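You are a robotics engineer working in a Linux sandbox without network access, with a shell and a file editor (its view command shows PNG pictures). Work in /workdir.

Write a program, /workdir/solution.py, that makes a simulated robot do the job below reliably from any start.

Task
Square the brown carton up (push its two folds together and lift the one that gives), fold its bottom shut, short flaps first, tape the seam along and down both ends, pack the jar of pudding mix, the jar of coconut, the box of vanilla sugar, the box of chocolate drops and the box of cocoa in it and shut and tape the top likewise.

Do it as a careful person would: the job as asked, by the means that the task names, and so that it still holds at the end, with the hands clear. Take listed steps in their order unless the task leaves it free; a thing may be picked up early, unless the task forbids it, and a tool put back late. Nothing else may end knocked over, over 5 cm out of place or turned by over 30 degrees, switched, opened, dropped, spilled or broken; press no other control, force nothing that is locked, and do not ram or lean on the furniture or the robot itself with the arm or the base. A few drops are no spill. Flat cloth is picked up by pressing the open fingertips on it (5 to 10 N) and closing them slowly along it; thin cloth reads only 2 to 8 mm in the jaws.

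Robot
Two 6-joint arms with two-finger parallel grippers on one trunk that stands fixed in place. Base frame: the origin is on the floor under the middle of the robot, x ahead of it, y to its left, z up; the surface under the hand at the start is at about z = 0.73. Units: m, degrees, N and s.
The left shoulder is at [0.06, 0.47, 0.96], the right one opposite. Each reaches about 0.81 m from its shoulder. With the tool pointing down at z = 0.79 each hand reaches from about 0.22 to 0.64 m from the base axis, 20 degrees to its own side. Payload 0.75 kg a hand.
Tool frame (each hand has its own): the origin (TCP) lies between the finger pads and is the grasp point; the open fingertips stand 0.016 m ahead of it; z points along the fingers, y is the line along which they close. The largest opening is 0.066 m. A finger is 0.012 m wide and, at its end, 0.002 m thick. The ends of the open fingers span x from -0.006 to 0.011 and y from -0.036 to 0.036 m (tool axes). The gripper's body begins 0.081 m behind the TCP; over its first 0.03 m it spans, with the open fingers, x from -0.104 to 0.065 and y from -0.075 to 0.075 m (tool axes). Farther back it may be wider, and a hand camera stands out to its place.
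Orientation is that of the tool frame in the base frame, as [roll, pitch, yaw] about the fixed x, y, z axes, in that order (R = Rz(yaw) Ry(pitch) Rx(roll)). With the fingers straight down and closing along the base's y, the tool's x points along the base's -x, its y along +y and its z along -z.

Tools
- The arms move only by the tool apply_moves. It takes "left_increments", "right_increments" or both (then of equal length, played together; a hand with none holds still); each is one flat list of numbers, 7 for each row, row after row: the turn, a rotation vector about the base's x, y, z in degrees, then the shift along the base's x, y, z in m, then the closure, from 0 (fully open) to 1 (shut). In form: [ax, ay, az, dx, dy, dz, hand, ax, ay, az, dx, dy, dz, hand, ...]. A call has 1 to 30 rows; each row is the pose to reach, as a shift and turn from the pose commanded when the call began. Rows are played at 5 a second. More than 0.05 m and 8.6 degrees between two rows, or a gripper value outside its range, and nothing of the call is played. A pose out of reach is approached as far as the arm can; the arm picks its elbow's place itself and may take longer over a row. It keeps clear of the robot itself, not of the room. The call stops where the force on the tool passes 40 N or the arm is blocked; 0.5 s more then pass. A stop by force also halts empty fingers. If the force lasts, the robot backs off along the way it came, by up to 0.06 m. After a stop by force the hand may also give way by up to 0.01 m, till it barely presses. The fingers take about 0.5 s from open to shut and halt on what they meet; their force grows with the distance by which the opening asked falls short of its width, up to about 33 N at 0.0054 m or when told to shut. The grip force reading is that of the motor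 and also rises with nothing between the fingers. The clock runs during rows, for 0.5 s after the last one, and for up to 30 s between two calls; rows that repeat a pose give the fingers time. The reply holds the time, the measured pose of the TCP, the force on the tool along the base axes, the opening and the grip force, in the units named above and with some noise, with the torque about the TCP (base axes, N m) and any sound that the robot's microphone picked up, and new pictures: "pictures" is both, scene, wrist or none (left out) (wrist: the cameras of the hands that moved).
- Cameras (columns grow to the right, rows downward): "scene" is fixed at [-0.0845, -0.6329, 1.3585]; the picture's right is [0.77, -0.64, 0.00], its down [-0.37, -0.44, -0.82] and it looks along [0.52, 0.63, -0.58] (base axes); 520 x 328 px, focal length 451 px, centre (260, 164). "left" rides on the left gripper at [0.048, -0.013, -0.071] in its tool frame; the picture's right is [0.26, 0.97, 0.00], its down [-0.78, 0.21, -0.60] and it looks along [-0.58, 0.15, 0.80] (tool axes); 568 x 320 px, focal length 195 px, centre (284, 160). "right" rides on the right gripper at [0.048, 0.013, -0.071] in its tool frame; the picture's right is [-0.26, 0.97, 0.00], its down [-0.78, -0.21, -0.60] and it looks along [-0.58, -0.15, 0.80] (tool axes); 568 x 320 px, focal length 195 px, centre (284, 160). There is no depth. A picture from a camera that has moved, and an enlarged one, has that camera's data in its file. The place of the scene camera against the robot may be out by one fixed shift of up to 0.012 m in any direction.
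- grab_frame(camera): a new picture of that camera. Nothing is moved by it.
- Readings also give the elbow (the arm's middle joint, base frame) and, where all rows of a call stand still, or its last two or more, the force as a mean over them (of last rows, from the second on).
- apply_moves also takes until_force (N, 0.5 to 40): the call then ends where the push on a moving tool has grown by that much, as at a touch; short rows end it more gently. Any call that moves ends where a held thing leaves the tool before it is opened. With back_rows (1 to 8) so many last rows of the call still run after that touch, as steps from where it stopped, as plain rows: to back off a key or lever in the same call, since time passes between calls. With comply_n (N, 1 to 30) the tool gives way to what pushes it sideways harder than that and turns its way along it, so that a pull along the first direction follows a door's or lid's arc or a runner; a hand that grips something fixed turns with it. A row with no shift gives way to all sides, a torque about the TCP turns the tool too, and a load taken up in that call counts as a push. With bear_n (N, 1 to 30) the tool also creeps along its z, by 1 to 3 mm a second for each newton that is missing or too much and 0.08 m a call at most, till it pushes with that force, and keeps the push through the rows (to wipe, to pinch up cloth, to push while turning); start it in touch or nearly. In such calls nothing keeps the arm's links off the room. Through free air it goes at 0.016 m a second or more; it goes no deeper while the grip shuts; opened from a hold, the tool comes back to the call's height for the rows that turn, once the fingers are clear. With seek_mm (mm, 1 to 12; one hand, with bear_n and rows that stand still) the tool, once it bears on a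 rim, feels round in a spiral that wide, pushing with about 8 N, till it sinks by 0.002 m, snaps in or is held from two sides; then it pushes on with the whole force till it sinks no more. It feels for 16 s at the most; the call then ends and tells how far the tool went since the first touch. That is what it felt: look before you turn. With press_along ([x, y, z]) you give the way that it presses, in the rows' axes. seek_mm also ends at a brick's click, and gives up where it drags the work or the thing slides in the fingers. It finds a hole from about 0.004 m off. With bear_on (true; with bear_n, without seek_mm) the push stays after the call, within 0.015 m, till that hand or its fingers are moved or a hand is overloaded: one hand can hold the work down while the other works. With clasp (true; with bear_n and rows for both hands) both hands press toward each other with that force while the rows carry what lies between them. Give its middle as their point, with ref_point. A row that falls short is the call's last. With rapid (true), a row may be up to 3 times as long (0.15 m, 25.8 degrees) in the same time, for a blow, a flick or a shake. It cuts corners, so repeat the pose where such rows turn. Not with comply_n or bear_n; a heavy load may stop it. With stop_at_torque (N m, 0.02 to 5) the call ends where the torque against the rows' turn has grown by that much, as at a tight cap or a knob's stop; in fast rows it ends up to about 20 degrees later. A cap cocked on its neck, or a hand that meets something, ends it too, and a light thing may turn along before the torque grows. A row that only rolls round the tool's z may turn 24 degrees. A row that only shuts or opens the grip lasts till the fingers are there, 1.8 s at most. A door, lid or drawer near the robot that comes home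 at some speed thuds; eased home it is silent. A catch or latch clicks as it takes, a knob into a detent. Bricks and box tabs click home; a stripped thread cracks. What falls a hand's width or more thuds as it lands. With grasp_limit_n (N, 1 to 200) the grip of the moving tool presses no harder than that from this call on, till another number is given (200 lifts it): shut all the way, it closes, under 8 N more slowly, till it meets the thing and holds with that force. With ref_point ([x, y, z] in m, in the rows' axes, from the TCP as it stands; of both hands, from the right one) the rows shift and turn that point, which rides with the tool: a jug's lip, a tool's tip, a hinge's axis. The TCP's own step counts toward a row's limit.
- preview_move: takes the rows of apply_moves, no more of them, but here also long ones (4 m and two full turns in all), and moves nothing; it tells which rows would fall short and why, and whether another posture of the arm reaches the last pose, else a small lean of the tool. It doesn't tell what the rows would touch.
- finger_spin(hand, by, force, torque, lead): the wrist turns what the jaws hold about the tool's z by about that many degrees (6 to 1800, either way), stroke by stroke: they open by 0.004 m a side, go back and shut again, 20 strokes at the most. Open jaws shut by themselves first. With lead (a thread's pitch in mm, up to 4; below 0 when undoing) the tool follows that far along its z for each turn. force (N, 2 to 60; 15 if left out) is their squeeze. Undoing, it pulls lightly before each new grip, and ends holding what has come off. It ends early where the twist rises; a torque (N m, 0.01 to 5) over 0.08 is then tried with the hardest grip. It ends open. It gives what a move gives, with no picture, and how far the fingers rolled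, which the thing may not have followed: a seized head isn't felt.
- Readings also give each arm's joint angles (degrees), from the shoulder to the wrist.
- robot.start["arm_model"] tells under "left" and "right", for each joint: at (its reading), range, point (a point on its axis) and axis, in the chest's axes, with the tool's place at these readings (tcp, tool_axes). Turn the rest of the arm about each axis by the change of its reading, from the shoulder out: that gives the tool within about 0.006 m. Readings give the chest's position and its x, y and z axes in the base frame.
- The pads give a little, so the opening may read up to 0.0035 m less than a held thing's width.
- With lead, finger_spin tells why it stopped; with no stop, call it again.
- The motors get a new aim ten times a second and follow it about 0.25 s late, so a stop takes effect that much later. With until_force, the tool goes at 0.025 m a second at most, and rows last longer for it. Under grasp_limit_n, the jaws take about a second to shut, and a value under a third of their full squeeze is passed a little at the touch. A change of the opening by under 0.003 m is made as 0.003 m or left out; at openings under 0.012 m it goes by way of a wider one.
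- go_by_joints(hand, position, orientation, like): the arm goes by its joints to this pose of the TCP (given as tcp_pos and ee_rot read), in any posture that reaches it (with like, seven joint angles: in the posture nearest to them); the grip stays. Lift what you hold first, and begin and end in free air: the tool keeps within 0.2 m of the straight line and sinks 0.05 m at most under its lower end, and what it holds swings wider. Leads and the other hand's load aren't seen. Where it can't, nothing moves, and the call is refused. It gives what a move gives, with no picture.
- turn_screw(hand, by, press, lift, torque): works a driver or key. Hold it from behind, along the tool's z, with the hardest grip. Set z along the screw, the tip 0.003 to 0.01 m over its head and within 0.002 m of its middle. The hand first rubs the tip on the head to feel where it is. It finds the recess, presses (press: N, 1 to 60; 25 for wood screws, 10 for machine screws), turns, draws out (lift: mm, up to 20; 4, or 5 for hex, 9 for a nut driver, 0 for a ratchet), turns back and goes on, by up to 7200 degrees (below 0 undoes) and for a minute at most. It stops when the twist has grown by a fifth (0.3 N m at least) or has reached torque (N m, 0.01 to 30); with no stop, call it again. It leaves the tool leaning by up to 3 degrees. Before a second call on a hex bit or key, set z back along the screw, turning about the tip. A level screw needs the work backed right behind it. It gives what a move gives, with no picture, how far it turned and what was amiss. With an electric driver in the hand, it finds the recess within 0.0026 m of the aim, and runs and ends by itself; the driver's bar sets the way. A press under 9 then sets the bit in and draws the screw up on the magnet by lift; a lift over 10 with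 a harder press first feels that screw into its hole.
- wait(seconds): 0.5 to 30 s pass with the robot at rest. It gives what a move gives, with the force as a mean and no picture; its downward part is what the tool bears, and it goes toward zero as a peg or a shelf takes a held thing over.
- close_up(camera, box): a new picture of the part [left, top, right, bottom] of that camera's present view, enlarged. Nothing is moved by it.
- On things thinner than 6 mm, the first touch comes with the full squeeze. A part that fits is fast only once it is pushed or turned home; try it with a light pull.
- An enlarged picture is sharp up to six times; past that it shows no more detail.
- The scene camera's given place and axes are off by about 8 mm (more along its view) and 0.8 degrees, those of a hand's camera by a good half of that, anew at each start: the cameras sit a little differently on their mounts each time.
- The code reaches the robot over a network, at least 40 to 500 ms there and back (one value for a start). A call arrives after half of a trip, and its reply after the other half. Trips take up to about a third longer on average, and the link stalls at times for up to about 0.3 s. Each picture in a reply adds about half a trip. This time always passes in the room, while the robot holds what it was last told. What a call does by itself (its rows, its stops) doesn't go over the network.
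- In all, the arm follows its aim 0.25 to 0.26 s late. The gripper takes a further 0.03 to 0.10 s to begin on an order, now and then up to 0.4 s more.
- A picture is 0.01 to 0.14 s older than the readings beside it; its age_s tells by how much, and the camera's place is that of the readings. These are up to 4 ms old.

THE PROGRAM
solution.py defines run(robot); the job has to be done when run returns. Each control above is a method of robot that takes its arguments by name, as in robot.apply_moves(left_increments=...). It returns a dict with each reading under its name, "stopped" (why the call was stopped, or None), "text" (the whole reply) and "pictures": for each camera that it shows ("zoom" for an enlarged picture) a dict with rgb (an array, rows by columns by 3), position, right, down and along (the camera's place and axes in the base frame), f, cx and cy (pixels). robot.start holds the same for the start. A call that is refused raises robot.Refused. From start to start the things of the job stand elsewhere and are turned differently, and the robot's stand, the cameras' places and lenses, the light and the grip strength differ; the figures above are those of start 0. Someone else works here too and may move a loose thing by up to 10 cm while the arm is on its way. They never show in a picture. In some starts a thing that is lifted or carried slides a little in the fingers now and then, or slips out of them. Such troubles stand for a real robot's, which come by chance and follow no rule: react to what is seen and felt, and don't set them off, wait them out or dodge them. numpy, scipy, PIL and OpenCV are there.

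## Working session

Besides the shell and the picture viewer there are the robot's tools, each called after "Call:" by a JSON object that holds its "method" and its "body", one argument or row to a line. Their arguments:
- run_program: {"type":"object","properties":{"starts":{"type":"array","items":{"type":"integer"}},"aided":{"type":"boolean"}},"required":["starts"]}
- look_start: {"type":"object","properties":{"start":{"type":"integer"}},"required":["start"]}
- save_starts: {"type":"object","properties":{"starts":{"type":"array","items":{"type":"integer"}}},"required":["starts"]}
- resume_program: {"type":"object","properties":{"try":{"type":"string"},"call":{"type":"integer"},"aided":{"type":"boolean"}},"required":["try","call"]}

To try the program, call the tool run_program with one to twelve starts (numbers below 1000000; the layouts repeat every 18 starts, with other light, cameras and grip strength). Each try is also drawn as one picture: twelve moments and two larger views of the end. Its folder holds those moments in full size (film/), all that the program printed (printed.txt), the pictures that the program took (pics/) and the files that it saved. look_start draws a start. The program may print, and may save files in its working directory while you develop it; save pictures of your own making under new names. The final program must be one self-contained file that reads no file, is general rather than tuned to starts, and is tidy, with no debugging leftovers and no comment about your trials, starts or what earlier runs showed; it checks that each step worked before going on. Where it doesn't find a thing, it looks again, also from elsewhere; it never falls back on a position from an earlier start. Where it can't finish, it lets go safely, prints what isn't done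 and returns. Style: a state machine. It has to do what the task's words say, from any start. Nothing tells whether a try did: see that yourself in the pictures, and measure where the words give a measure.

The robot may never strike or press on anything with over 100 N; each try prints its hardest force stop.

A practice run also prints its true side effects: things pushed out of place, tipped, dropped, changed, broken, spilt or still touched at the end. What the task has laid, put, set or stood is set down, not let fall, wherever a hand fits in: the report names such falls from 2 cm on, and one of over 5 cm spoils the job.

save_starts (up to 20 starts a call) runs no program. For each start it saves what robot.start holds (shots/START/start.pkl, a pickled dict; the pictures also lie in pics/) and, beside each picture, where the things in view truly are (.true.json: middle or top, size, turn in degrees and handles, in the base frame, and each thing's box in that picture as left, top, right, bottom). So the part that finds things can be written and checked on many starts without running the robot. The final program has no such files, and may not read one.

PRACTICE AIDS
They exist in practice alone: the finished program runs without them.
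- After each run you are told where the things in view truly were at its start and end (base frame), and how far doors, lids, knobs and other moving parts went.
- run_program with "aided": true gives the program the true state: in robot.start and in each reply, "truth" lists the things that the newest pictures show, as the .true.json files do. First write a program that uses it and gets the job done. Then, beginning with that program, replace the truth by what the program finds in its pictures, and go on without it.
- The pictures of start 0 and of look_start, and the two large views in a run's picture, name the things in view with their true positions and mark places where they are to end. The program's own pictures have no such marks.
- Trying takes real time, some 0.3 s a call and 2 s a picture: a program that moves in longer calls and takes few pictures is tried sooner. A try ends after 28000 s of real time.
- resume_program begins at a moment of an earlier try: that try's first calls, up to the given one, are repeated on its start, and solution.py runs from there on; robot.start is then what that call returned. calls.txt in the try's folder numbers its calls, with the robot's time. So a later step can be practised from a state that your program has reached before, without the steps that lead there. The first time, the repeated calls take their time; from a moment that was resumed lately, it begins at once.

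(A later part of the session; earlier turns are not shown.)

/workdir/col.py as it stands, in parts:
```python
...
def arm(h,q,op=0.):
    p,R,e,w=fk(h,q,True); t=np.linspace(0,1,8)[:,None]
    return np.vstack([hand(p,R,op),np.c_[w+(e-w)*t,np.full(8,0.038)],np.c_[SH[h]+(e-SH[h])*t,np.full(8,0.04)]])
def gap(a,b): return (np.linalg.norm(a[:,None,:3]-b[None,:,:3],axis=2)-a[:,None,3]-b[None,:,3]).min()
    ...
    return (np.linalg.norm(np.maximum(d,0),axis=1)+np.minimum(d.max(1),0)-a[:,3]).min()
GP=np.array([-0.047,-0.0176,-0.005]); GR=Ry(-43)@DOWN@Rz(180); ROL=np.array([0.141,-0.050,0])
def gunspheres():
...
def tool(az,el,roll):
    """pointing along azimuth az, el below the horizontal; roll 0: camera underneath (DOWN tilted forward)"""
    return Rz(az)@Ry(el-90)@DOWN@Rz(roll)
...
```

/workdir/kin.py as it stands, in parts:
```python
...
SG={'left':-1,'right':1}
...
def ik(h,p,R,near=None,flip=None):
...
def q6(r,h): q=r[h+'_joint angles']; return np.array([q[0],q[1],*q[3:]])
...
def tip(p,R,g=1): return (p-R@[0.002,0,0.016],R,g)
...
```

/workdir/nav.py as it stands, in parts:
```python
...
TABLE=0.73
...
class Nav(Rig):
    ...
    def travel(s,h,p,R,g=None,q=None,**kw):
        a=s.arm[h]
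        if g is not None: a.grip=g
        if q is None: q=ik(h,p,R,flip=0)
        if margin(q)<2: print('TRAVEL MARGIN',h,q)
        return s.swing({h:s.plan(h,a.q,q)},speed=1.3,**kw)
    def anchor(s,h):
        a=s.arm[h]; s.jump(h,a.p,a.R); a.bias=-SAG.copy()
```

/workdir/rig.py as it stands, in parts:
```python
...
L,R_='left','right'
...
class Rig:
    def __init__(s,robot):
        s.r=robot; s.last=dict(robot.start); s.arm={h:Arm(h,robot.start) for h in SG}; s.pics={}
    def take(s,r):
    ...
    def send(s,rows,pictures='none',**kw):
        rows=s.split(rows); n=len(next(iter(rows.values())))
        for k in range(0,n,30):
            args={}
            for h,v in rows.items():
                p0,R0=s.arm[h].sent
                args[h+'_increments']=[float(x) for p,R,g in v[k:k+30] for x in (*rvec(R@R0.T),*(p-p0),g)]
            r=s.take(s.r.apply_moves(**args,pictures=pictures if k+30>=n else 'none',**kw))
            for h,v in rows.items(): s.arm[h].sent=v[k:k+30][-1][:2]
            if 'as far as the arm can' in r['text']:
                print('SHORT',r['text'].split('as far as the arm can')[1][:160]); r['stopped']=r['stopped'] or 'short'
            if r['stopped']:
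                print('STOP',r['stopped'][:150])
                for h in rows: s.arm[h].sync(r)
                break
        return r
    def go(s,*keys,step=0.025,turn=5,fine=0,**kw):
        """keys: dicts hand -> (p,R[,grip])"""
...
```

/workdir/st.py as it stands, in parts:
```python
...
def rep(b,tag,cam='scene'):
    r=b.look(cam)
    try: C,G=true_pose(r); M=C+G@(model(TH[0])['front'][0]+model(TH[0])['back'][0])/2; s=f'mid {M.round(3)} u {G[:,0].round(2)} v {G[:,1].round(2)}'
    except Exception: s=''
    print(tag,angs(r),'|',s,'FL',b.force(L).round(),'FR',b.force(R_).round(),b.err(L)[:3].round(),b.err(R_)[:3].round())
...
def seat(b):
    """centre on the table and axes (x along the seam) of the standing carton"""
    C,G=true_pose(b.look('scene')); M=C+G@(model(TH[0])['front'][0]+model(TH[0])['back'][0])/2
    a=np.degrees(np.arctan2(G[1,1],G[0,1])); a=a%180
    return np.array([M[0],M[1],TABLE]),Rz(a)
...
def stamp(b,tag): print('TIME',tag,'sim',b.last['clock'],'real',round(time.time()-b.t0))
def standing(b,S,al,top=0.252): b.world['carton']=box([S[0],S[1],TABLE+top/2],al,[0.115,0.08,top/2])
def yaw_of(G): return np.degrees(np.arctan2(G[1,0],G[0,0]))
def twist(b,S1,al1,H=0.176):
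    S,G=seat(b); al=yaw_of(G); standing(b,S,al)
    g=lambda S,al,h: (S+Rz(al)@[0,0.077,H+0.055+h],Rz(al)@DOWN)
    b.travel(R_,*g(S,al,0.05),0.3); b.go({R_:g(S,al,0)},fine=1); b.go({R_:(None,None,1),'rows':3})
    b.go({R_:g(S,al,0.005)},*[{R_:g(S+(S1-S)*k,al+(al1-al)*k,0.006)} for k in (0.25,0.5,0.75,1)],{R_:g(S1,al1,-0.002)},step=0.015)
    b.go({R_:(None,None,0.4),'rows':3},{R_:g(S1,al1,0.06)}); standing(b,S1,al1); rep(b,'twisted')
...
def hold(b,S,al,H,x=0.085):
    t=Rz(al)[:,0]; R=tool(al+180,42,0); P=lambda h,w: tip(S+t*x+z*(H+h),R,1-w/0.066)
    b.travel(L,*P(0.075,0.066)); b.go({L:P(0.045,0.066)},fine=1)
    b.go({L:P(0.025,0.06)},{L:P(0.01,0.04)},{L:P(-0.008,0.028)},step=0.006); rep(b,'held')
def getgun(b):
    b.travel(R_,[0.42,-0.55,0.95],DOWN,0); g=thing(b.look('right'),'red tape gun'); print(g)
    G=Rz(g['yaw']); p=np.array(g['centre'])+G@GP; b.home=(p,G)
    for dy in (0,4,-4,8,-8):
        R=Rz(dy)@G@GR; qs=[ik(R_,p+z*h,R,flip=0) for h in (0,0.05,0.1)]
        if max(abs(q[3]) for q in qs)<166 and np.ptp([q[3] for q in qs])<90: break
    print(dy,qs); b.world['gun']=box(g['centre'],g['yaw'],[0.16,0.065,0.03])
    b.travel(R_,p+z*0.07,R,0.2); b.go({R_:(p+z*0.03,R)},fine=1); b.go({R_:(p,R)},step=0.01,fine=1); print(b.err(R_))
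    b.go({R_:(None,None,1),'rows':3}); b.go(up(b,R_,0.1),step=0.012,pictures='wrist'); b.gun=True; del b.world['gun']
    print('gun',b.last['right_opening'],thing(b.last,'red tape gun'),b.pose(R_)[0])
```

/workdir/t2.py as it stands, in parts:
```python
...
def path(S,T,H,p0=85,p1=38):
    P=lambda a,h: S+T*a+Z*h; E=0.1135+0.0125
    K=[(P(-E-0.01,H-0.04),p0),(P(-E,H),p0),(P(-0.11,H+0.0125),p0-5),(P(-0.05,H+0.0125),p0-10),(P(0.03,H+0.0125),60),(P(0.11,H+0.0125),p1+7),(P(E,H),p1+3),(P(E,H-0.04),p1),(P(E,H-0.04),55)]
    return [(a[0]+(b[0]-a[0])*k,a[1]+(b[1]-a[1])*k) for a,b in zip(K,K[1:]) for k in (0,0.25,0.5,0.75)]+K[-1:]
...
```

```bash
cd /workdir; ls runs | tail -8; ls runs/051_start15 runs/051_start15/pics | head -60; cat runs/051_start15/printed.txt | cut -c1-260; tail -50 runs/051_start15/calls.txt | cut -c1-120; cat t2.py; cat mont.py vis.py out.sh
```

```text
047_start15
048_start15
049_start3
049_start4
049_start5
049_start6
050_start15
051_start15
runs/051_start15:
calls.txt
film
film.png
pics
printed.txt
solution.py

runs/051_start15/pics:
159_scene.json
159_scene.png
163_scene.json
163_scene.png
171_scene.json
171_scene.png
172_scene.json
172_scene.png
177_scene.json
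177_scene.png
179_scene.json
179_scene.png
181_scene.json
181_scene.png
183_scene.json
183_scene.png
185_scene.json
185_scene.png
187_scene.json
187_scene.png
190_scene.json
190_scene.png
191_scene.json
191_scene.png
193_right.json
193_right.png
201_right.json
201_right.png
206_scene.json
206_scene.png
TIME 0 sim 273.6 real 0
FAR left [ 0.0012 -0.0005  0.0331]
twisted bB=0.3 fB=-0.5 fT=0.4 lB=76.1 rB=77.0 w=87.4 | mid [ 0.411 -0.108  0.856] u [ 0. -0. -1.] v [-0.63  0.78 -0.  ] FL [-2.  2.  2.] FR [ 2.  1. -6.] [-1.  1. -5.] [-2.  1. -1.]
TIME 2 sim 294.4 real 45
astride bB=0.3 fB=-0.5 fT=0.4 lB=76.1 rB=77.0 w=87.4 | mid [ 0.411 -0.108  0.856] u [ 0. -0. -1.] v [-0.63  0.78 -0.  ] FL [-4.  3.  2.] FR [5. 2. 1.] [ 1. -2.  2.] [ 1.  1. -0.]
shorts bB=0.3 fB=-0.5 fT=-1.7 lB=93.9 rB=107.5 w=87.4 | mid [ 0.414 -0.106  0.856] u [-0. -0. -1.] v [-0.63  0.78 -0.  ] FL [-6.  8.  5.] FR [ 3. -2.  9.] [ 1. -1.  8.] [ 3. -1.  7.]
30 bB=10.8 fB=16.0 fT=-1.1 lB=95.3 rB=112.0 w=87.4 | mid [ 0.422 -0.102  0.856] u [-0. -0. -1.] v [-0.66  0.75  0.  ] FL [-4. 22.  2.] FR [-19. -15.   3.] [18. 13.  6.] [-0. -6. -0.]
FAR left [ 0.022   0.0137 -0.0005]
55 bB=39.0 fB=36.9 lB=95.1 rB=106.9 w=88.2 | mid [ 0.423 -0.098  0.856] u [-0. -0. -1.] v [-0.77  0.64  0.  ] FL [18. -7. -2.] FR [-16.  -9.   1.] [22. 14. -0.] [-6. -3. -5.]
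out bB=41.1 fB=43.9 lB=88.5 rB=113.4 w=92.4 | mid [ 0.437 -0.116  0.856] u [-0. -0. -1.] v [-0.82  0.57  0.  ] FL [ 13. -10.   3.] FR [-22.  -4.   2.] [8. 4. 5.] [-5.  3. -0.]
FAR right [-0.0007  0.0097  0.0384]
down bB=84.5 fB=45.4 fT=-11.2 lB=89.5 rB=113.7 w=91.8 | mid [ 0.445 -0.105  0.855] u [-0. -0. -1.] v [-0.83  0.56  0.  ] FL [ 6. -1. 11.] FR [-13.  -6.  34.] [10.  3. 11.] [-1. 10. 38.]
free bB=50.1 fB=23.8 lB=88.0 rB=85.9 w=91.2 | mid [ 0.461 -0.123  0.857] u [-0. -0. -1.] v [-0.69  0.72 -0.  ] FL [  8. -13.  -2.] FR [ 1.  1. -6.] [-1.  1. -3.] [-0.  1. -8.]
TIME 3 sim 329.9 real 130
{'name': 'red tape gun', 'centre': [0.534, -0.572, 0.759], 'size': [0.307, 0.125, 0.058], 'yaw': 0.0, 'tilt': 0, 'foot_top_z': [0.73, 0.788], 'handles': [[0.44, -0.589, 0.759]]}
0 [array([-22.356 ,  32.2716, 127.5411, 142.626 ,  25.2992,  17.8875]), array([-22.356 ,  22.7003, 128.7637, 128.2825,  19.2971,  33.3558]), array([-22.356 ,  13.8837, 128.2355, 100.6475,  15.3046,  62.23  ])]
[ 1.9  0.3  1.2 -0.2 -0.2  0.3]
gun 0.022 {'name': 'red tape gun', 'centre': [0.532, -0.576, 0.842], 'size': [0.307, 0.125, 0.058], 'yaw': -1.0, 'tilt': 10, 'foot_top_z': [0.787, 0.897], 'handles': [[0.439, -0.593, 0.858]]} [ 0.4831 -0.5898  0.8446]
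TIME 4 sim 351.6 real 173
held bB=90.3 bT=0.8 fB=23.8 lB=90.0 rB=90.0 w=91.1 | mid [ 0.454 -0.128  0.856] u [-0.  0. -1.] v [-0.72  0.69  0.  ] FL [ 1. -5. 12.] FR [  5.  -2. -10.] [-2. -5. 14.] [-2. -2. -6.]
TIME 5 sim 361.2 real 200
119 257.4 s apply_moves
120 268.3 s wait
121 268.8 s grab_frame
122 273.1 s apply_moves
123 273.6 s grab_frame
124 276.1 s apply_moves
125 277.4 s go_by_joints
126 278.6 s go_by_joints
127 279.0 s grab_frame
128 284.1 s apply_moves
129 285.4 s apply_moves
130 286.6 s apply_moves
131 288.3 s apply_moves
132 291.3 s apply_moves
133 294.4 s apply_moves
134 294.9 s grab_frame
135 295.5 s grab_frame
136 299.7 s apply_moves
137 303.1 s apply_moves
138 305.3 s apply_moves
139 306.4 s apply_moves
140 306.8 s grab_frame
141 308.8 s apply_moves
142 309.2 s grab_frame
143 311.8 s apply_moves
144 312.2 s grab_frame
145 314.5 s apply_moves
146 314.9 s grab_frame
147 317.1 s apply_moves
148 317.5 s grab_frame
149 320.1 s apply_moves
150 320.5 s grab_frame
151 327.7 s wait
152 329.9 s apply_moves
153 330.3 s grab_frame
154 330.9 s grab_frame
155 334.5 s apply_moves
156 334.9 s grab_frame
157 341.3 s apply_moves
158 342.9 s apply_moves
159 344.2 s apply_moves
160 346.0 s apply_moves
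161 347.1 s apply_moves
162 348.9 s apply_moves
163 351.6 s apply_moves
164 355.6 s apply_moves
165 356.9 s apply_moves
166 358.1 s apply_moves
167 361.2 s apply_moves
168 361.7 s grab_frame
from col import *
import itertools
def path(S,T,H,p0=85,p1=38):
    P=lambda a,h: S+T*a+Z*h; E=0.1135+0.0125
    K=[(P(-E-0.01,H-0.04),p0),(P(-E,H),p0),(P(-0.11,H+0.0125),p0-5),(P(-0.05,H+0.0125),p0-10),(P(0.03,H+0.0125),60),(P(0.11,H+0.0125),p1+7),(P(E,H),p1+3),(P(E,H-0.04),p1),(P(E,H-0.04),55)]
    return [(a[0]+(b[0]-a[0])*k,a[1]+(b[1]-a[1])*k) for a,b in zip(K,K[1:]) for k in (0,0.25,0.5,0.75)]+K[-1:]
STAND=(np.array([0.0,0,0.6]),np.eye(3),np.array([0.15,1,0.23]))
def score(S,a,H,flip,show=False):
    T=np.array([cs(a),sn(a),0]); q=None; m=99; qs=[]
    for r,pi in path(S,T,H):
        p,R=gunpose(r,T,pi); q=ik('right',p,R,q,flip if q is None else None); m=min(m,margin(q))
        if q is None: return -99,0
        qs.append(q)
    if show: print(np.array(qs)[::4].round())
    return m,min(abs(q[4]) for q in qs)
if __name__=='__main__':
 for H in (0.18,0.108):
  for x in (0.38,0.42,0.46):
    print('H',H,'x',x,'   '.join(f'{a:3}' for a in range(100,231,10)))
    for y in (0,-0.05,-0.1,-0.15,-0.2,-0.25):
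        s=''
        for a in range(100,231,10):
            r=max((score(np.array([x,y,0.73]),a,H,f) for f in (0,1)),key=lambda r:r[0])
            s+=(f' {r[0]:2.0f},{r[1]:2.0f}' if r[0]>0 else '   -  ' if r[0]>-99 else '   .  ')
        print(f'{y:11}',s)
 score(np.array([0.42,-0.15,0.73]),150,0.18,0,True)
 score(np.array([0.42,-0.15,0.73]),200,0.18,0,True)
 score(np.array([0.42,-0.2,0.73]),120,0.18,0,True)
import sys
from PIL import Image, ImageDraw
def mont(paths,out,cols=2,scale=1.0,labels=None):
    ims=[Image.open(p).convert('RGB') for p in paths]
    ims=[i.resize((int(i.width*scale),int(i.height*scale)),Image.LANCZOS) for i in ims]
    w=max(i.width for i in ims);h=max(i.height for i in ims)
    rows=(len(ims)+cols-1)//cols
    M=Image.new('RGB',(w*cols,h*rows))
    d=ImageDraw.Draw(M)
    for k,i in enumerate(ims):
        M.paste(i,((k%cols)*w,(k//cols)*h))
        d.text(((k%cols)*w+3,(k//cols)*h+3),labels[k] if labels else '/'.join(paths[k].split('/')[-3:]),fill=(255,255,0))
    M.save(out)
if __name__=='__main__':
    mont(sys.argv[4:],sys.argv[1],int(sys.argv[2]),float(sys.argv[3]))
import numpy as np, json, cv2
from PIL import Image, ImageDraw
def load(path):
    path=path.replace('.png','')
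    c=json.load(open(path+'.json')); c['rgb']=np.array(Image.open(path+'.png').convert('RGB'))
    for k in ('position','right','down','along'): c[k]=np.array(c[k],float)
    return c
def proj(c,P):
    d=np.asarray(P,float)-c['position']; z=d@c['along']
    return np.stack([c['cx']+c['f']*(d@c['right'])/z,c['cy']+c['f']*(d@c['down'])/z],-1)
def ray(c,u,v): 
    d=c['along']+c['right']*(u-c['cx'])/c['f']+c['down']*(v-c['cy'])/c['f']; return d/np.linalg.norm(d)
def hit(c,u,v,z):
    d=ray(c,u,v); return c['position']+d*(z-c['position'][2])/d[2]
def ortho(c,o,ex,ey,xr,yr,res=0.0005,grid=0.01,gain=1.0):
    xs=np.arange(xr[0],xr[1],res); ys=np.arange(yr[1],yr[0],-res)
    X,Y=np.meshgrid(xs,ys); P=np.asarray(o)+X[...,None]*np.asarray(ex)+Y[...,None]*np.asarray(ey)
    uv=proj(c,P).astype(np.float32)-0.5
    im=cv2.remap(c['rgb'],uv[...,0],uv[...,1],cv2.INTER_CUBIC)
    im=Image.fromarray(np.clip(im*gain,0,255).astype(np.uint8)); d=ImageDraw.Draw(im,'RGBA')
    if grid:
        for x in np.arange(np.ceil(xr[0]/grid),xr[1]/grid)*grid:
            u=(x-xr[0])/res; m=round(x/grid)%5==0; d.line([u,0,u,im.height],fill=(0,255,255,110 if m else 40))
            if m: d.text((u+2,2),'%.0f'%(x*1000),fill=(255,255,0))
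        for y in np.arange(np.ceil(yr[0]/grid),yr[1]/grid)*grid:
            v=(yr[1]-y)/res; m=round(y/grid)%5==0; d.line([0,v,im.width,v],fill=(0,255,255,110 if m else 40))
            if m: d.text((2,v+2),'%.0f'%(y*1000),fill=(255,255,0))
    return im
cut -c1-${2:-220} $(ls -d /workdir/runs/* | tail -1)/printed.txt | tail -${1:-60}
```

View /workdir/runs/051_start15/film.png

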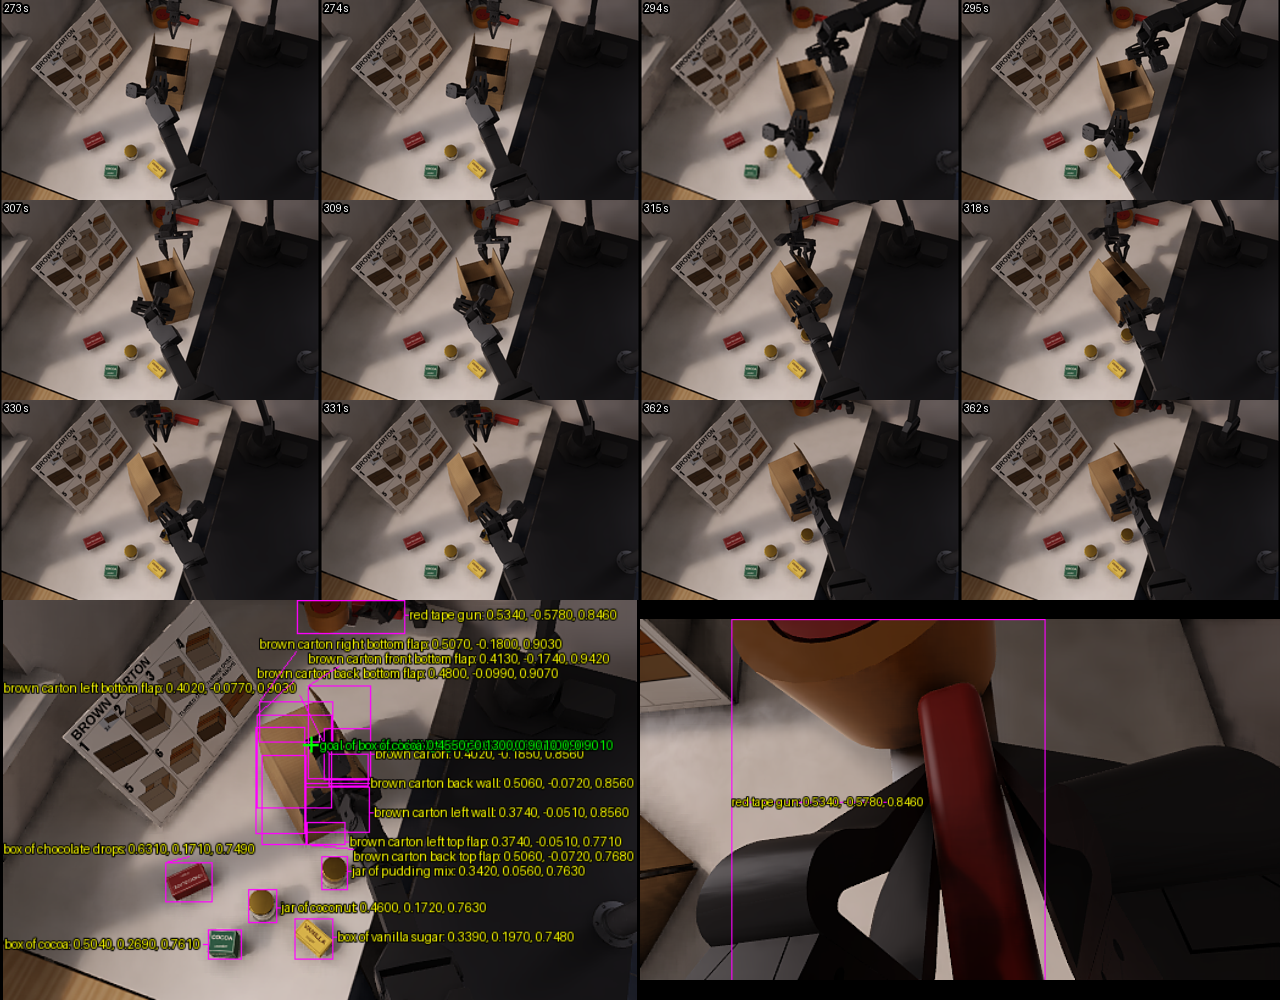

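```bash
cd /workdir; ls view | head -80; ls runs/00*/pics | head -60
```

```text
a.png
a.py
b.png
m.png
t0.png
t1.png
t2.png
t3.png
t4.png
t5.png
t6.png
z.png
runs/002_start6/pics:
000_left.json
000_left.png
000_right.json
000_right.png
000_scene.json
000_scene.png
001_zoom.json
001_zoom.png
002_zoom.json
002_zoom.png
003_zoom.json
003_zoom.png
004_zoom.json
004_zoom.png
005_zoom.json
005_zoom.png
006_zoom.json
006_zoom.png
007_zoom.json
007_zoom.png

runs/003_start8/pics:
000_left.json
000_left.png
000_right.json
000_right.png
000_scene.json
000_scene.png
001_right.json
001_right.png
001_scene.json
001_scene.png
002_right.json
002_right.png
003_zoom.json
003_zoom.png
004_right.json
004_right.png
005_zoom.json
005_zoom.png
006_right.json
006_right.png
008_zoom.json
008_zoom.png
009_right.json
009_right.png
010_zoom.json
010_zoom.png
011_right.json
011_right.png
011_scene.json
011_scene.png
012_zoom.json
012_zoom.png

runs/004_start10/pics:
000_left.json
000_left.png
000_right.json
```

```bash
cd /workdir; cat >> st.py <<'E'
def spread(b,H=0.1728,rest=76):
    S,G=seat(b); al=yaw_of(G); t,n,_=G.T; standing(b,S,al,H+0.079)
    RR=Rz(al-90)@DOWN; RT={L:tool(al+130,45,0),R_:tool(al-90,50,0)}; side={L:-1,R_:1}
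    W=lambda h,w: tip(S+n*0.004+z*(H+h),RR,1-w/0.066)
    def pose(h,f,r=0.055,x=0.0):
        e=side[h]*n; d=-e*sn(f)+z*cs(f); m=e*cs(f)+z*sn(f)
        return tip(S+t*x+e*0.077+z*(H+0.003)+d*r+m*np.interp(f,[-10,0,50,90],[0.005,0.003,-0.004,-0.008]),RT[h])
    b.travel(R_,*W(0.09,0.04)); b.travel(L,*pose(L,-25,x=0.06))
    b.go({R_:W(0.03,0.04)},fine=1); b.go({R_:W(0.0,0.04)},step=0.01); rep(b,'in')
    b.go({R_:W(0.0,0.066),'rows':3}); rep(b,'open'); print(b.last['right_opening'],b.last['right_grasp_force'])
    b.go({R_:W(-0.012,0.066)},step=0.006); rep(b,'down'); print(b.last['right_opening'],b.last['right_grasp_force'])
    b.go({R_:W(-0.022,0.066)},step=0.006); rep(b,'down'); print(b.last['right_opening'],b.last['right_grasp_force'])
    b.go(*[{L:pose(L,f,x=0.06)} for f in range(-16,33,8)]); rep(b,32)
    b.go(*[{L:pose(L,f,x=0.06)} for f in range(40,57,8)]); rep(b,56)
    b.go({R_:W(-0.022,0.04),'rows':2},{R_:W(0.10,0.04)}); rep(b,'out')
    b.travel(R_,*pose(R_,-25,x=-0.03))
    b.go(*[{R_:pose(R_,f,x=-0.03)} for f in range(-16,57,8)]); rep(b,56)
    b.go(*[{R_:pose(R_,f,x=-0.03),L:pose(L,f,x=0.06)} for f in (64,72,80,90)]); rep(b,90)
    b.r.wait(seconds=8)
    b.go(*[{R_:pose(R_,f,x=-0.03),L:pose(L,f,x=0.06)} for f in (80,65,50,35)],{h:(b.arm[h].p+z*0.1+side[h]*n*0.04,None) for h in side}); rep(b,'free')
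E
sed -i 's/GR=Ry(-43)@DOWN@Rz(180)/GR=Ry(-33)@DOWN@Rz(180)/' col.py
python - <<'E'
import re
s=open('/workdir/st.py').read()
s=s.replace("R=Rz(dy)@G@GR; qs=","R=Rz(dy)@G@Ry(-3)@GR; qs=")
open('/workdir/st.py','w').write(s)
E
cat > solution.py <<'E'
import sys,time; sys.path.insert(0,'/workdir')
from st import *
def run(robot):
    b=Nav(robot); stamp(b,0)
    b.go({L:(b.arm[L].p+[-0.05,0.15,0.03],None),R_:(b.arm[R_].p+[0,-0.08,0.06],None)})
    for h in SG: b.anchor(h)
    twist(b,np.array([0.41,-0.11,TABLE]),130); stamp(b,2)
    spread(b); stamp(b,3)
    S,G=seat(b); al=yaw_of(G); standing(b,S,al,0.23)
    getgun(b); stamp(b,4)
    hold(b,S,al,0.178); stamp(b,5)
E
python - <<'E'
import sys; sys.path.insert(0,'/workdir')
from st import *
S=np.array([0.41,-0.11,0.73]); al=130; G=Rz(al); t,n,_=G.T; H=0.1728
RR=Rz(al-90)@DOWN; RT={L:tool(al+130,45,0),R_:tool(al-90,50,0)}; side={L:-1,R_:1}
W=lambda h,w: tip(S+n*0.004+z*(H+h),RR,1-w/0.066)
def pose(h,f,r=0.055,x=0.0):
    e=side[h]*n; d=-e*sn(f)+z*cs(f); m=e*cs(f)+z*sn(f)
    return tip(S+t*x+e*0.077+z*(H+0.003)+d*r+m*np.interp(f,[-10,0,50,90],[0.005,0.003,-0.004,-0.008]),RT[h])
qr=ik(R_,*W(-0.022,0.066)[:2],flip=0); print(qr, ik(R_,*W(0.1,0.066)[:2],flip=0))
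for f in (-25,0,30,56):
    q=ik(L,*pose(L,f,x=0.06)[:2],flip=0); print(f,q,gap(arm(L,q),arm(R_,qr,0.066)))
for f in (-25,56,90):
    q=ik(L,*pose(L,max(f,56),x=0.06)[:2],flip=0); qr=ik(R_,*pose(R_,f,x=-0.03)[:2],flip=0); print(f,qr,gap(arm(L,q),arm(R_,qr)))
E
```

```text
[45.8301 32.58   73.677   0.     73.7431  5.8301] [45.8301 29.8695 54.7304  0.     95.4001  5.8301]
-25 [ 37.2561  37.4431  62.9728  44.6237  63.4911 -77.6985] 0.046973699426173354
0 [ 39.9188  35.9932  64.1295  44.0242  61.87   -75.3583] 0.037411791920974366
30 [ 43.3716  35.3106  66.8821  44.1169  58.0268 -74.2094] 0.03020925769783667
56 [ 45.5469  35.9787  69.6543  45.2581  54.0959 -75.3153] 0.024258390928662516
-25 [ 44.616  -12.0005 131.0924  -8.2247  21.1987  11.2142] 0.14757054074844708
56 [ 43.5681   3.5134 117.9297  -7.1502  18.7473   9.5093] 0.08739595313604553
90 [ 43.4967   8.5047 119.207  -10.4021  12.5407  12.8392] 0.07817159313289344
```

Call:
{"method": "resume_program", "body": {
  "try": "runs/047_start15",
  "call": 123,
  "aided": true
}}

```text
start 15: the program crashed; ended at 357 s after 41 calls; force stops 3, the hardest at 40 N; side effects: carton back bottom is still touched; picture: runs/052_start15/film.png
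truly, at the start (base frame, m): jar of pudding mix middle [0.342, 0.039, 0.763], turned -177.0 degrees; brown carton inside top [0.366, -0.17, 0.808], turned -85.0 degrees; jar of coconut middle [0.458, 0.146, 0.763], turned 45.0 degrees; box of vanilla sugar middle [0.339, 0.197, 0.748], turned 158.0 degrees; box of chocolate drops middle [0.631, 0.171, 0.749], turned 46.0 degrees; box of cocoa middle [0.504, 0.269, 0.761], turned -164.0 degrees; brown carton left wall middle [0.407, -0.131, 0.738], turned to 2.0 degrees (shut 90.0, open 0.0); brown carton left bottom flap middle [0.322, -0.139, 0.738], turned to 0.0 degrees (shut 90.0, open 0.0); brown carton front bottom flap middle [0.322, -0.174, 0.732], turned to 0.0 degrees (shut 90.0, open 0.0); brown carton left top flap middle [0.491, -0.123, 0.738], turned to 0.0 degrees (shut 90.0, open 0.0); brown carton front top flap middle [0.499, -0.158, 0.732], turned to 0.0 degrees (shut 90.0, open 0.0); brown carton back wall middle [0.423, -0.315, 0.741], turned to 178.0 degrees (shut 90.0, open 0.0); brown carton back bottom flap middle [0.335, -0.323, 0.741], turned to 0.0 degrees (shut 90.0, open 0.0); brown carton back top flap middle [0.512, -0.307, 0.741], turned to 0.0 degrees (shut 90.0, open 0.0); carton leaflet middle [0.797, -0.151, 0.863], turned -103.0 degrees
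truly, at the end (base frame, m): brown carton middle [0.439, -0.165, 0.856], turned -14.0 degrees; jar of pudding mix middle [0.342, 0.056, 0.763], turned -175.0 degrees; brown carton inside top [0.457, -0.091, 0.901], turned -14.0 degrees; jar of coconut middle [0.46, 0.172, 0.763], turned 51.0 degrees; box of chocolate drops middle [0.631, 0.171, 0.749], turned 46.0 degrees; box of cocoa middle [0.504, 0.269, 0.761], turned -164.0 degrees; brown carton back bottom flap middle [0.474, -0.024, 0.944], turned to 12.1 degrees (shut 90.0, open 0.0); brown carton back wall middle [0.475, -0.016, 0.856], turned to 90.1 degrees (shut 90.0, open 0.0); brown carton left bottom flap middle [0.385, -0.073, 0.912], turned to 76.8 degrees (shut 90.0, open 0.0); brown carton right bottom flap middle [0.53, -0.108, 0.912], turned to 77.0 degrees (shut 90.0, open 0.0); brown carton left wall middle [0.349, -0.064, 0.856], turned to 89.9 degrees (shut 90.0, open 0.0); brown carton front bottom flap middle [0.439, -0.164, 0.945], turned to 1.5 degrees (shut 90.0, open 0.0); brown carton back top flap middle [0.475, -0.016, 0.768], turned to 0.3 degrees (shut 90.0, open 0.0); brown carton right wall middle [0.566, -0.117, 0.856], turned to 89.9 degrees (shut 90.0, open 0.0); brown carton left top flap middle [0.349, -0.064, 0.772], turned to 0.0 degrees (shut 90.0, open 0.0); brown carton right top flap middle [0.566, -0.117, 0.772], turned to 0.0 degrees (shut 90.0, open 0.0)
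truly, parts that move: brown carton left wall turns from 90 (shut) to 0 (open) degrees: 2 at the start, 2 to 89.9 on the way, 89.9 at the end; brown carton left bottom flap turns from 90 (shut) to 0 (open) degrees: 0 at the start, 0 to 94.3 on the way, 76.8 at the end; brown carton front bottom flap turns from 90 (shut) to 0 (open) degrees: 0 at the start, -0.5 to 11.4 on the way, 1.5 at the end; brown carton left top flap turns from 90 (shut) to 0 (open) degrees: 0 at the start, 0 to 0 on the way, 0 at the end; brown carton front top flap turns from 90 (shut) to 0 (open) degrees: 0 at the start, -3.5 to 1.2 on the way, -1.6 at the end; brown carton back wall turns from 90 (shut) to 0 (open) degrees: 178 at the start, 90.1 to 178 on the way, 90.1 at the end; brown carton back bottom flap turns from 90 (shut) to 0 (open) degrees: 0 at the start, 0 to 33.4 on the way, 12.1 at the end; brown carton back top flap turns from 90 (shut) to 0 (open) degrees: 0 at the start, -0.9 to 4.4 on the way, 0.3 at the end
bB=0.3 bT=1.1 fB=-0.5 fT=-0.7 lB=76.5 rB=77.8 w=87.8 | mid [ 0.412 -0.107  0.856] u [-0. -0. -1.] v [-0.64  0.77 -0.  ] FL [-7.  5.  1.] FR [ 5.  5. 16.] [-1. -3. -2.] [ 2.  1. 11.]
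0.0556 0.0
down bB=0.3 bT=0.4 fB=-0.5 lB=89.6 rB=90.7 w=87.9 | mid [ 0.412 -0.107  0.856] u [ 0. -0. -1.] v [-0.64  0.77 -0.  ] FL [-6.  5.  1.] FR [ 2.  2. 10.] [-2. -3. -2.] [2. 0. 6.]
0.0514 0.0
32 bB=13.0 bT=0.4 fB=-0.5 fT=0.3 lB=93.3 rB=94.4 w=88.2 | mid [ 0.41  -0.108  0.856] u [-0. -0. -1.] v [-0.65  0.76  0.  ] FL [ 23. -10.   2.] FR [-2. -4.  3.] [14. 10. -5.] [-0. -1. -1.]
56 bB=33.4 bT=0.3 fB=-0.4 fT=0.8 lB=94.3 rB=95.4 w=88.1 | mid [ 0.409 -0.109  0.856] u [ 0.  0. -1.] v [-0.66  0.75 -0.  ] FL [9. 2. 9.] FR [-2. -4.  2.] [16.  9.  7.] [-1. -2. -3.]
out bB=9.7 bT=-0.9 fB=-0.4 lB=75.8 rB=87.3 w=87.6 | mid [ 0.397 -0.127  0.856] u [-0.  0. -1.] v [-0.9   0.44  0.  ] FL [ 3. -1.  4.] FR [-13. -13.  -7.] [ 1. -0.  1.] [ 2.  0. -3.]
STOP stopped in row 10 (right hand): the force on the tool passed its limit at 40 N (the readings are from after the stop); the commanded pose is now the m
56 bB=12.0 bT=4.3 fB=10.7 fT=-2.9 lB=76.4 rB=77.3 w=89.8 | mid [ 0.442 -0.097  0.856] u [-0. -0. -1.] v [-0.99  0.11  0.  ] FL [ 0.  3. -1.] FR [ 4.  2. -0.] [28. 22. -5.] [0. 0. 0.]
STOP stopped in row 5 (right hand): the force on the tool passed its limit at 40 N (the readings are from after the stop); the commanded pose is now the me
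90 bB=12.0 bT=0.5 fB=11.0 fT=-3.5 lB=76.6 rB=77.1 w=89.9 | mid [ 0.445 -0.084  0.856] u [-0. -0. -1.] v [-0.99  0.11 -0.  ] FL [-6.  7. -2.] FR [-2. -2. -1.] [0. 0. 0.] [0. 0. 0.]
STOP stopped in row 4 (right hand): the force on the tool passed its limit at 40 N (the readings are from after the stop); the commanded pose is now the me
free bB=12.0 bT=0.4 fB=11.0 fT=-1.6 lB=76.8 rB=77.0 w=89.9 | mid [ 0.447 -0.085  0.856] u [-0. -0. -1.] v [-1.   0.1  0. ] FL [1. 0. 1.] FR [-2. -2.  1.] [0. 0. 0.] [0. 0. 0.]
TIME 3 sim 351.3 real 195
TIGHT right -0.009 0.09
None
Traceback (most recent call last):
  File "solution.py", line 10, in run
    getgun(b); stamp(b,4)
    ~~~~~~^^^
  File "/workdir/st.py", line 148, in getgun
    G=Rz(g['yaw']); p=np.array(g['centre'])+G@GP; b.home=(p,G)
         ~^^^^^^^
TypeError: 'NoneType' object is not subscriptable
```

```bash
cd /workdir; sh out.sh 40 230; tail -3 $(ls -d runs/* | tail -1)/calls.txt
```

```text
TIME 0 sim 273.6 real 0
FAR left [ 0.0012 -0.0005  0.0331]
twisted bB=0.3 fB=-0.5 fT=0.4 lB=76.1 rB=77.0 w=87.4 | mid [ 0.411 -0.108  0.856] u [ 0. -0. -1.] v [-0.63  0.78 -0.  ] FL [-2.  2.  2.] FR [ 2.  1. -6.] [-1.  1. -5.] [-2.  1. -2.]
TIME 2 sim 294.5 real 44
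in bB=0.3 fB=-0.5 fT=0.4 lB=76.1 rB=77.0 w=87.4 | mid [ 0.411 -0.108  0.856] u [ 0. -0. -1.] v [-0.63  0.78 -0.  ] FL [-11.   9.  -1.] FR [3. 2. 6.] [-2. -2. -2.] [ 0. -0. -0.]
open bB=0.3 bT=0.7 fB=-0.5 lB=71.2 rB=72.4 w=87.8 | mid [ 0.412 -0.107  0.856] u [ 0.  0. -1.] v [-0.64  0.77 -0.  ] FL [-8.  5.  0.] FR [1. 2. 7.] [-1. -3. -2.] [1. 0. 5.]
0.0595 0.1
down bB=0.3 bT=1.1 fB=-0.5 fT=-0.7 lB=76.5 rB=77.8 w=87.8 | mid [ 0.412 -0.107  0.856] u [-0. -0. -1.] v [-0.64  0.77 -0.  ] FL [-7.  5.  1.] FR [ 5.  5. 16.] [-1. -3. -2.] [ 2.  1. 11.]
0.0556 0.0
down bB=0.3 bT=0.4 fB=-0.5 lB=89.6 rB=90.7 w=87.9 | mid [ 0.412 -0.107  0.856] u [ 0. -0. -1.] v [-0.64  0.77 -0.  ] FL [-6.  5.  1.] FR [ 2.  2. 10.] [-2. -3. -2.] [2. 0. 6.]
0.0514 0.0
32 bB=13.0 bT=0.4 fB=-0.5 fT=0.3 lB=93.3 rB=94.4 w=88.2 | mid [ 0.41  -0.108  0.856] u [-0. -0. -1.] v [-0.65  0.76  0.  ] FL [ 23. -10.   2.] FR [-2. -4.  3.] [14. 10. -5.] [-0. -1. -1.]
56 bB=33.4 bT=0.3 fB=-0.4 fT=0.8 lB=94.3 rB=95.4 w=88.1 | mid [ 0.409 -0.109  0.856] u [ 0.  0. -1.] v [-0.66  0.75 -0.  ] FL [9. 2. 9.] FR [-2. -4.  2.] [16.  9.  7.] [-1. -2. -3.]
out bB=9.7 bT=-0.9 fB=-0.4 lB=75.8 rB=87.3 w=87.6 | mid [ 0.397 -0.127  0.856] u [-0.  0. -1.] v [-0.9   0.44  0.  ] FL [ 3. -1.  4.] FR [-13. -13.  -7.] [ 1. -0.  1.] [ 2.  0. -3.]
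STOP stopped in row 10 (right hand): the force on the tool passed its limit at 40 N (the readings are from after the stop); the commanded pose is now the m
56 bB=12.0 bT=4.3 fB=10.7 fT=-2.9 lB=76.4 rB=77.3 w=89.8 | mid [ 0.442 -0.097  0.856] u [-0. -0. -1.] v [-0.99  0.11  0.  ] FL [ 0.  3. -1.] FR [ 4.  2. -0.] [28. 22. -5.] [0. 0. 0.]
STOP stopped in row 5 (right hand): the force on the tool passed its limit at 40 N (the readings are from after the stop); the commanded pose is now the me
90 bB=12.0 bT=0.5 fB=11.0 fT=-3.5 lB=76.6 rB=77.1 w=89.9 | mid [ 0.445 -0.084  0.856] u [-0. -0. -1.] v [-0.99  0.11 -0.  ] FL [-6.  7. -2.] FR [-2. -2. -1.] [0. 0. 0.] [0. 0. 0.]
STOP stopped in row 4 (right hand): the force on the tool passed its limit at 40 N (the readings are from after the stop); the commanded pose is now the me
free bB=12.0 bT=0.4 fB=11.0 fT=-1.6 lB=76.8 rB=77.0 w=89.9 | mid [ 0.447 -0.085  0.856] u [-0. -0. -1.] v [-1.   0.1  0. ] FL [1. 0. 1.] FR [-2. -2.  1.] [0. 0. 0.] [0. 0. 0.]
TIME 3 sim 351.3 real 195
TIGHT right -0.009 0.09
None
Traceback (most recent call last):
  File "solution.py", line 10, in run
    getgun(b); stamp(b,4)
    ~~~~~~^^^
  File "/workdir/st.py", line 148, in getgun
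    G=Rz(g['yaw']); p=np.array(g['centre'])+G@GP; b.home=(p,G)
         ~^^^^^^^
TypeError: 'NoneType' object is not subscriptable
162 352.4 s grab_frame
163 356.2 s apply_moves
164 356.6 s grab_frame
```

```bash
cd /workdir
python - <<'E'
s=open('/workdir/rig.py').read()
s=s.replace("""            for h,v in rows.items(): s.arm[h].sent=v[k:k+30][-1][:2]
""","""            for h,v in rows.items():
                s.arm[h].sent=v[k:k+30][-1][:2]
                if not r['stopped']: s.log.append((h,s.arm[h].sent,q6(r,h),r[h+'_wrist_force'],r[h+'_torque']))
""").replace("s.pics={}","s.pics={}; s.log=[]")
open('/workdir/rig.py','w').write(s)
s=open('/workdir/st.py').read()
i=s.index('def spread(')
s=s[:i]+'''def spread(b,H=0.1728,rest=76):
    S,G=seat(b); al=yaw_of(G); t,n,_=G.T; standing(b,S,al,H+0.079)
    RR=Rz(al-90)@DOWN; RT={L:tool(al+130,45,0),R_:tool(al-90,50,0)}; side={L:-1,R_:1}; soft={L:0.02,R_:0.011}
    W=lambda h,w,y=0.017: tip(S+n*y+z*(H+h),RR,1-w/0.066)
    def pose(h,f,r=0.058,x=0.0):
        e=side[h]*n; d=-e*sn(f)+z*cs(f); m=e*cs(f)+z*sn(f)
        ff=np.interp(f,[0,25],[0,1])*(-e*cs(f)*soft[h]-z*sn(f)*0.012)
        return tip(S+t*x+e*0.077+z*(H+0.003)+d*r+m*0.004+ff,RT[h])
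    b.travel(R_,*W(0.09,0.04,0.004)); b.travel(L,*pose(L,-25,x=0.05))
    b.go({R_:W(0.03,0.04,0.004)},fine=1); b.go({R_:W(0.0,0.04,0.004)},{R_:W(0.0,0.04)},step=0.01); rep(b,'in')
    b.go({R_:W(0.0,0.060),'rows':3}); rep(b,'open'); print(b.last['right_opening'],b.last['right_grasp_force'])
    b.go({R_:W(-0.012,0.057)},step=0.006); rep(b,'down'); print(b.last['right_opening'],b.last['right_grasp_force'])
    b.go({R_:W(-0.02,0.057)},step=0.006); rep(b,'down'); print(b.last['right_opening'],b.last['right_grasp_force'])
    b.go(*[{L:pose(L,f,x=0.05)} for f in range(-16,33,8)]); rep(b,32)
    b.go(*[{L:pose(L,f,x=0.05)} for f in range(40,65,8)]); rep(b,64)
    b.go(*[{L:pose(L,f,x=0.05)} for f in (72,80,90,95)]); rep(b,95)
    b.go({R_:W(-0.02,0.04),'rows':2},{R_:W(-0.0,0.04)},{R_:W(0.10,0.04,0.004)}); rep(b,'out')
    b.travel(R_,*pose(R_,-25,x=-0.0))
    b.go(*[{R_:pose(R_,f,x=-0.0)} for f in range(-16,33,8)]); rep(b,32)
    b.go(*[{R_:pose(R_,f,x=-0.0)} for f in range(40,65,8)]); rep(b,64)
    b.go(*[{R_:pose(R_,f,x=-0.0)} for f in (72,80,90,95)]); rep(b,95)
    b.r.wait(seconds=8)
    b.go({h:(b.arm[h].p+z*0.07,None) for h in side},step=0.012); b.go({h:(b.arm[h].p+z*0.06+side[h]*n*0.04,None) for h in side}); rep(b,'free')
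'''
open('/workdir/st.py','w').write(s)
s=open('/workdir/solution.py').read()
s=s.replace("    S,G=seat(b); al=yaw","    pickle.dump(b.log,open('/workdir/log1.pkl','wb'))\n    S,G=seat(b); al=yaw")
open('/workdir/solution.py','w').write(s)
E
```

```text
(no output)
```

Call:
{"method": "resume_program", "body": {
  "try": "runs/047_start15",
  "call": 123,
  "aided": true
}}

```text
start 15: the program ran to its end; ended at 390 s after 58 calls; force stops 0; side effects: carton back bottom is still touched; tape gun is still touched; picture: runs/053_start15/film.png
truly, at the start (base frame, m): jar of pudding mix middle [0.342, 0.039, 0.763], turned -177.0 degrees; brown carton inside top [0.366, -0.17, 0.808], turned -85.0 degrees; jar of coconut middle [0.458, 0.146, 0.763], turned 45.0 degrees; box of vanilla sugar middle [0.339, 0.197, 0.748], turned 158.0 degrees; box of chocolate drops middle [0.631, 0.171, 0.749], turned 46.0 degrees; box of cocoa middle [0.504, 0.269, 0.761], turned -164.0 degrees; brown carton left wall middle [0.407, -0.131, 0.738], turned to 2.0 degrees (shut 90.0, open 0.0); brown carton left bottom flap middle [0.322, -0.139, 0.738], turned to 0.0 degrees (shut 90.0, open 0.0); brown carton front bottom flap middle [0.322, -0.174, 0.732], turned to 0.0 degrees (shut 90.0, open 0.0); brown carton left top flap middle [0.491, -0.123, 0.738], turned to 0.0 degrees (shut 90.0, open 0.0); brown carton front top flap middle [0.499, -0.158, 0.732], turned to 0.0 degrees (shut 90.0, open 0.0); brown carton back wall middle [0.423, -0.315, 0.741], turned to 178.0 degrees (shut 90.0, open 0.0); brown carton back bottom flap middle [0.335, -0.323, 0.741], turned to 0.0 degrees (shut 90.0, open 0.0); brown carton back top flap middle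 [0.512, -0.307, 0.741], turned to 0.0 degrees (shut 90.0, open 0.0); carton leaflet middle [0.797, -0.151, 0.863], turned -103.0 degrees
truly, at the end (base frame, m): brown carton middle [0.402, -0.129, 0.856], turned -40.0 degrees; jar of pudding mix middle [0.342, 0.056, 0.763], turned -175.0 degrees; brown carton inside top [0.452, -0.07, 0.901], turned -40.0 degrees; jar of coconut middle [0.46, 0.172, 0.763], turned 51.0 degrees; box of vanilla sugar middle [0.339, 0.197, 0.748], turned 158.0 degrees; box of chocolate drops middle [0.631, 0.171, 0.749], turned 46.0 degrees; box of cocoa middle [0.504, 0.269, 0.761], turned -164.0 degrees; brown carton left bottom flap middle [0.397, -0.026, 0.903], turned to 90.0 degrees (shut 90.0, open 0.0); brown carton left wall middle [0.369, 0.0, 0.856], turned to 87.4 degrees (shut 90.0, open 0.0); red tape gun middle [0.535, -0.573, 0.842], turned 0.0 degrees; brown carton back bottom flap middle [0.482, -0.045, 0.907], turned to 90.3 degrees (shut 90.0, open 0.0); brown carton front bottom flap middle [0.403, -0.128, 0.945], turned to 1.4 degrees (shut 90.0, open 0.0); brown carton back wall middle [0.507, -0.016, 0.856], turned to 92.6 degrees (shut 90.0, open 0.0); brown carton left top flap middle [0.369, 0.0, 0.771], turned to 0.0 degrees (shut 90.0, open 0.0); brown carton right bottom flap middle [0.512, -0.119, 0.903], turned to 90.0 degrees (shut 90.0, open 0.0); brown carton back top flap middle [0.505, -0.019, 0.768], turned to 4.7 degrees (shut 90.0, open 0.0)
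truly, parts that move: brown carton left wall turns from 90 (shut) to 0 (open) degrees: 2 at the start, 2 to 89.2 on the way, 87.4 at the end; brown carton left bottom flap turns from 90 (shut) to 0 (open) degrees: 0 at the start, 0 to 100 on the way, 90 at the end; brown carton front bottom flap turns from 90 (shut) to 0 (open) degrees: 0 at the start, -2.8 to 1.5 on the way, 1.4 at the end; brown carton left top flap turns from 90 (shut) to 0 (open) degrees: 0 at the start, 0 to 0 on the way, 0 at the end; brown carton front top flap turns from 90 (shut) to 0 (open) degrees: 0 at the start, -0.5 to 1.9 on the way, 0.8 at the end; brown carton back wall turns from 90 (shut) to 0 (open) degrees: 178 at the start, 90.8 to 178 on the way, 92.6 at the end; brown carton back bottom flap turns from 90 (shut) to 0 (open) degrees: 0 at the start, 0 to 90.3 on the way, 90.3 at the end; brown carton back top flap turns from 90 (shut) to 0 (open) degrees: 0 at the start, -0.3 to 4.7 on the way, 4.7 at the end
d [ 0.412 -0.107  0.856] u [ 0. -0. -1.] v [-0.64  0.77 -0.  ] FL [-6.  4.  0.] FR [ 2.  1. 13.] [-0.  0. -1.] [ 2. -0.  8.]
0.0497 0.0
32 bB=23.6 fB=-1.5 fT=0.8 lB=83.5 rB=85.0 w=89.0 | mid [ 0.409 -0.107  0.856] u [-0. -0. -1.] v [-0.65  0.76 -0.  ] FL [20. -4.  2.] FR [-3. -3. 12.] [20. 14. -4.] [ 1. -0.  7.]
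64 bB=57.3 fB=-2.5 fT=1.8 lB=86.7 rB=88.5 w=88.7 | mid [ 0.408 -0.108  0.856] u [ 0. -0. -1.] v [-0.65  0.76 -0.  ] FL [0. 9. 9.] FR [-1. -2.  7.] [13.  8.  8.] [-0. -1.  2.]
FAR left [0.0109 0.0012 0.0348]
95 bB=61.9 bT=-0.3 fB=-2.8 fT=1.9 lB=87.5 rB=88.9 w=88.5 | mid [ 0.41  -0.11   0.856] u [ 0. -0. -1.] v [-0.64  0.77 -0.  ] FL [ 2.  7. 24.] FR [-0. -6.  7.] [11.  1. 35.] [ 1. -3.  1.]
out bB=90.3 bT=0.3 fB=-1.3 lB=90.0 rB=90.0 w=89.2 | mid [ 0.409 -0.111  0.856] u [ 0.  0. -1.] v [-0.63  0.78  0.  ] FL [ 5. -4. 14.] FR [-15. -13.  -7.] [ 4. -2. 15.] [-2. -2. -0.]
32 bB=88.0 fB=1.4 fT=-0.5 lB=95.5 rB=89.6 w=89.2 | mid [ 0.455 -0.078  0.856] u [-0. -0. -1.] v [-0.69  0.72  0.  ] FL [ 3. -4.  8.] FR [-8. -7. -0.] [ 3. -1.  6.] [0. 0. 2.]
64 bB=87.0 fB=1.5 fT=-0.5 lB=97.0 rB=89.6 w=88.1 | mid [ 0.46  -0.073  0.856] u [-0. -0. -1.] v [-0.72  0.69 -0.  ] FL [ 2. -2.  7.] FR [ -9. -10.   2.] [ 3. -1.  5.] [-1.  1.  2.]
95 bB=86.8 fB=1.5 fT=-0.5 lB=97.9 rB=89.6 w=87.5 | mid [ 0.462 -0.07   0.856] u [-0. -0. -1.] v [-0.73  0.68  0.  ] FL [ 2. -1.  7.] FR [0. 2. 5.] [ 3. -0.  4.] [-2. -1.  2.]
free bB=52.3 fB=1.5 fT=-0.4 lB=85.6 rB=88.6 w=88.0 | mid [ 0.46  -0.069  0.856] u [-0. -0. -1.] v [-0.73  0.68 -0.  ] FL [-16.  14.  -6.] FR [ 4.  2. -6.] [ 1.  2. -9.] [-3.  0. -2.]
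TIME 3 sim 357.7 real 197
{'name': 'red tape gun', 'centre': [0.534, -0.572, 0.759], 'size': [0.307, 0.125, 0.058], 'yaw': 0.0, 'tilt': 0, 'foot_top_z': [0.73, 0.788], 'handles': [[0.44, -0.589, 0.759]]}
0 [array([-21.1206,  30.7085, 124.2192, 125.9867,  15.1741,  35.687 ]), array([-21.1206,  21.8034, 124.8795,  93.7314,  12.2541,  68.8274]), array([-21.1206,  13.762 , 123.8428,  56.4324,  14.7255, 107.1003])]
[ 1.9 -0.1  1.2  0.1 -0.2 -0.1]
gun 0.022 {'name': 'red tape gun', 'centre': [0.533, -0.572, 0.838], 'size': [0.307, 0.125, 0.058], 'yaw': 0.0, 'tilt': 16, 'foot_top_z': [0.767, 0.909], 'handles': [[0.443, -0.589, 0.864]]} [ 0.4828 -0.5858  0.8449]
TIME 4 sim 379.6 real 242
held bB=90.3 bT=4.7 fB=1.4 lB=90.0 rB=90.0 w=87.4 | mid [ 0.454 -0.072  0.856] u [-0. -0. -1.] v [-0.76  0.65 -0.  ] FL [ 1. -4. 12.] FR [  5.  -0. -12.] [-0. -5. 14.] [-2.  3. -5.]
TIME 5 sim 388.8 real 274
```

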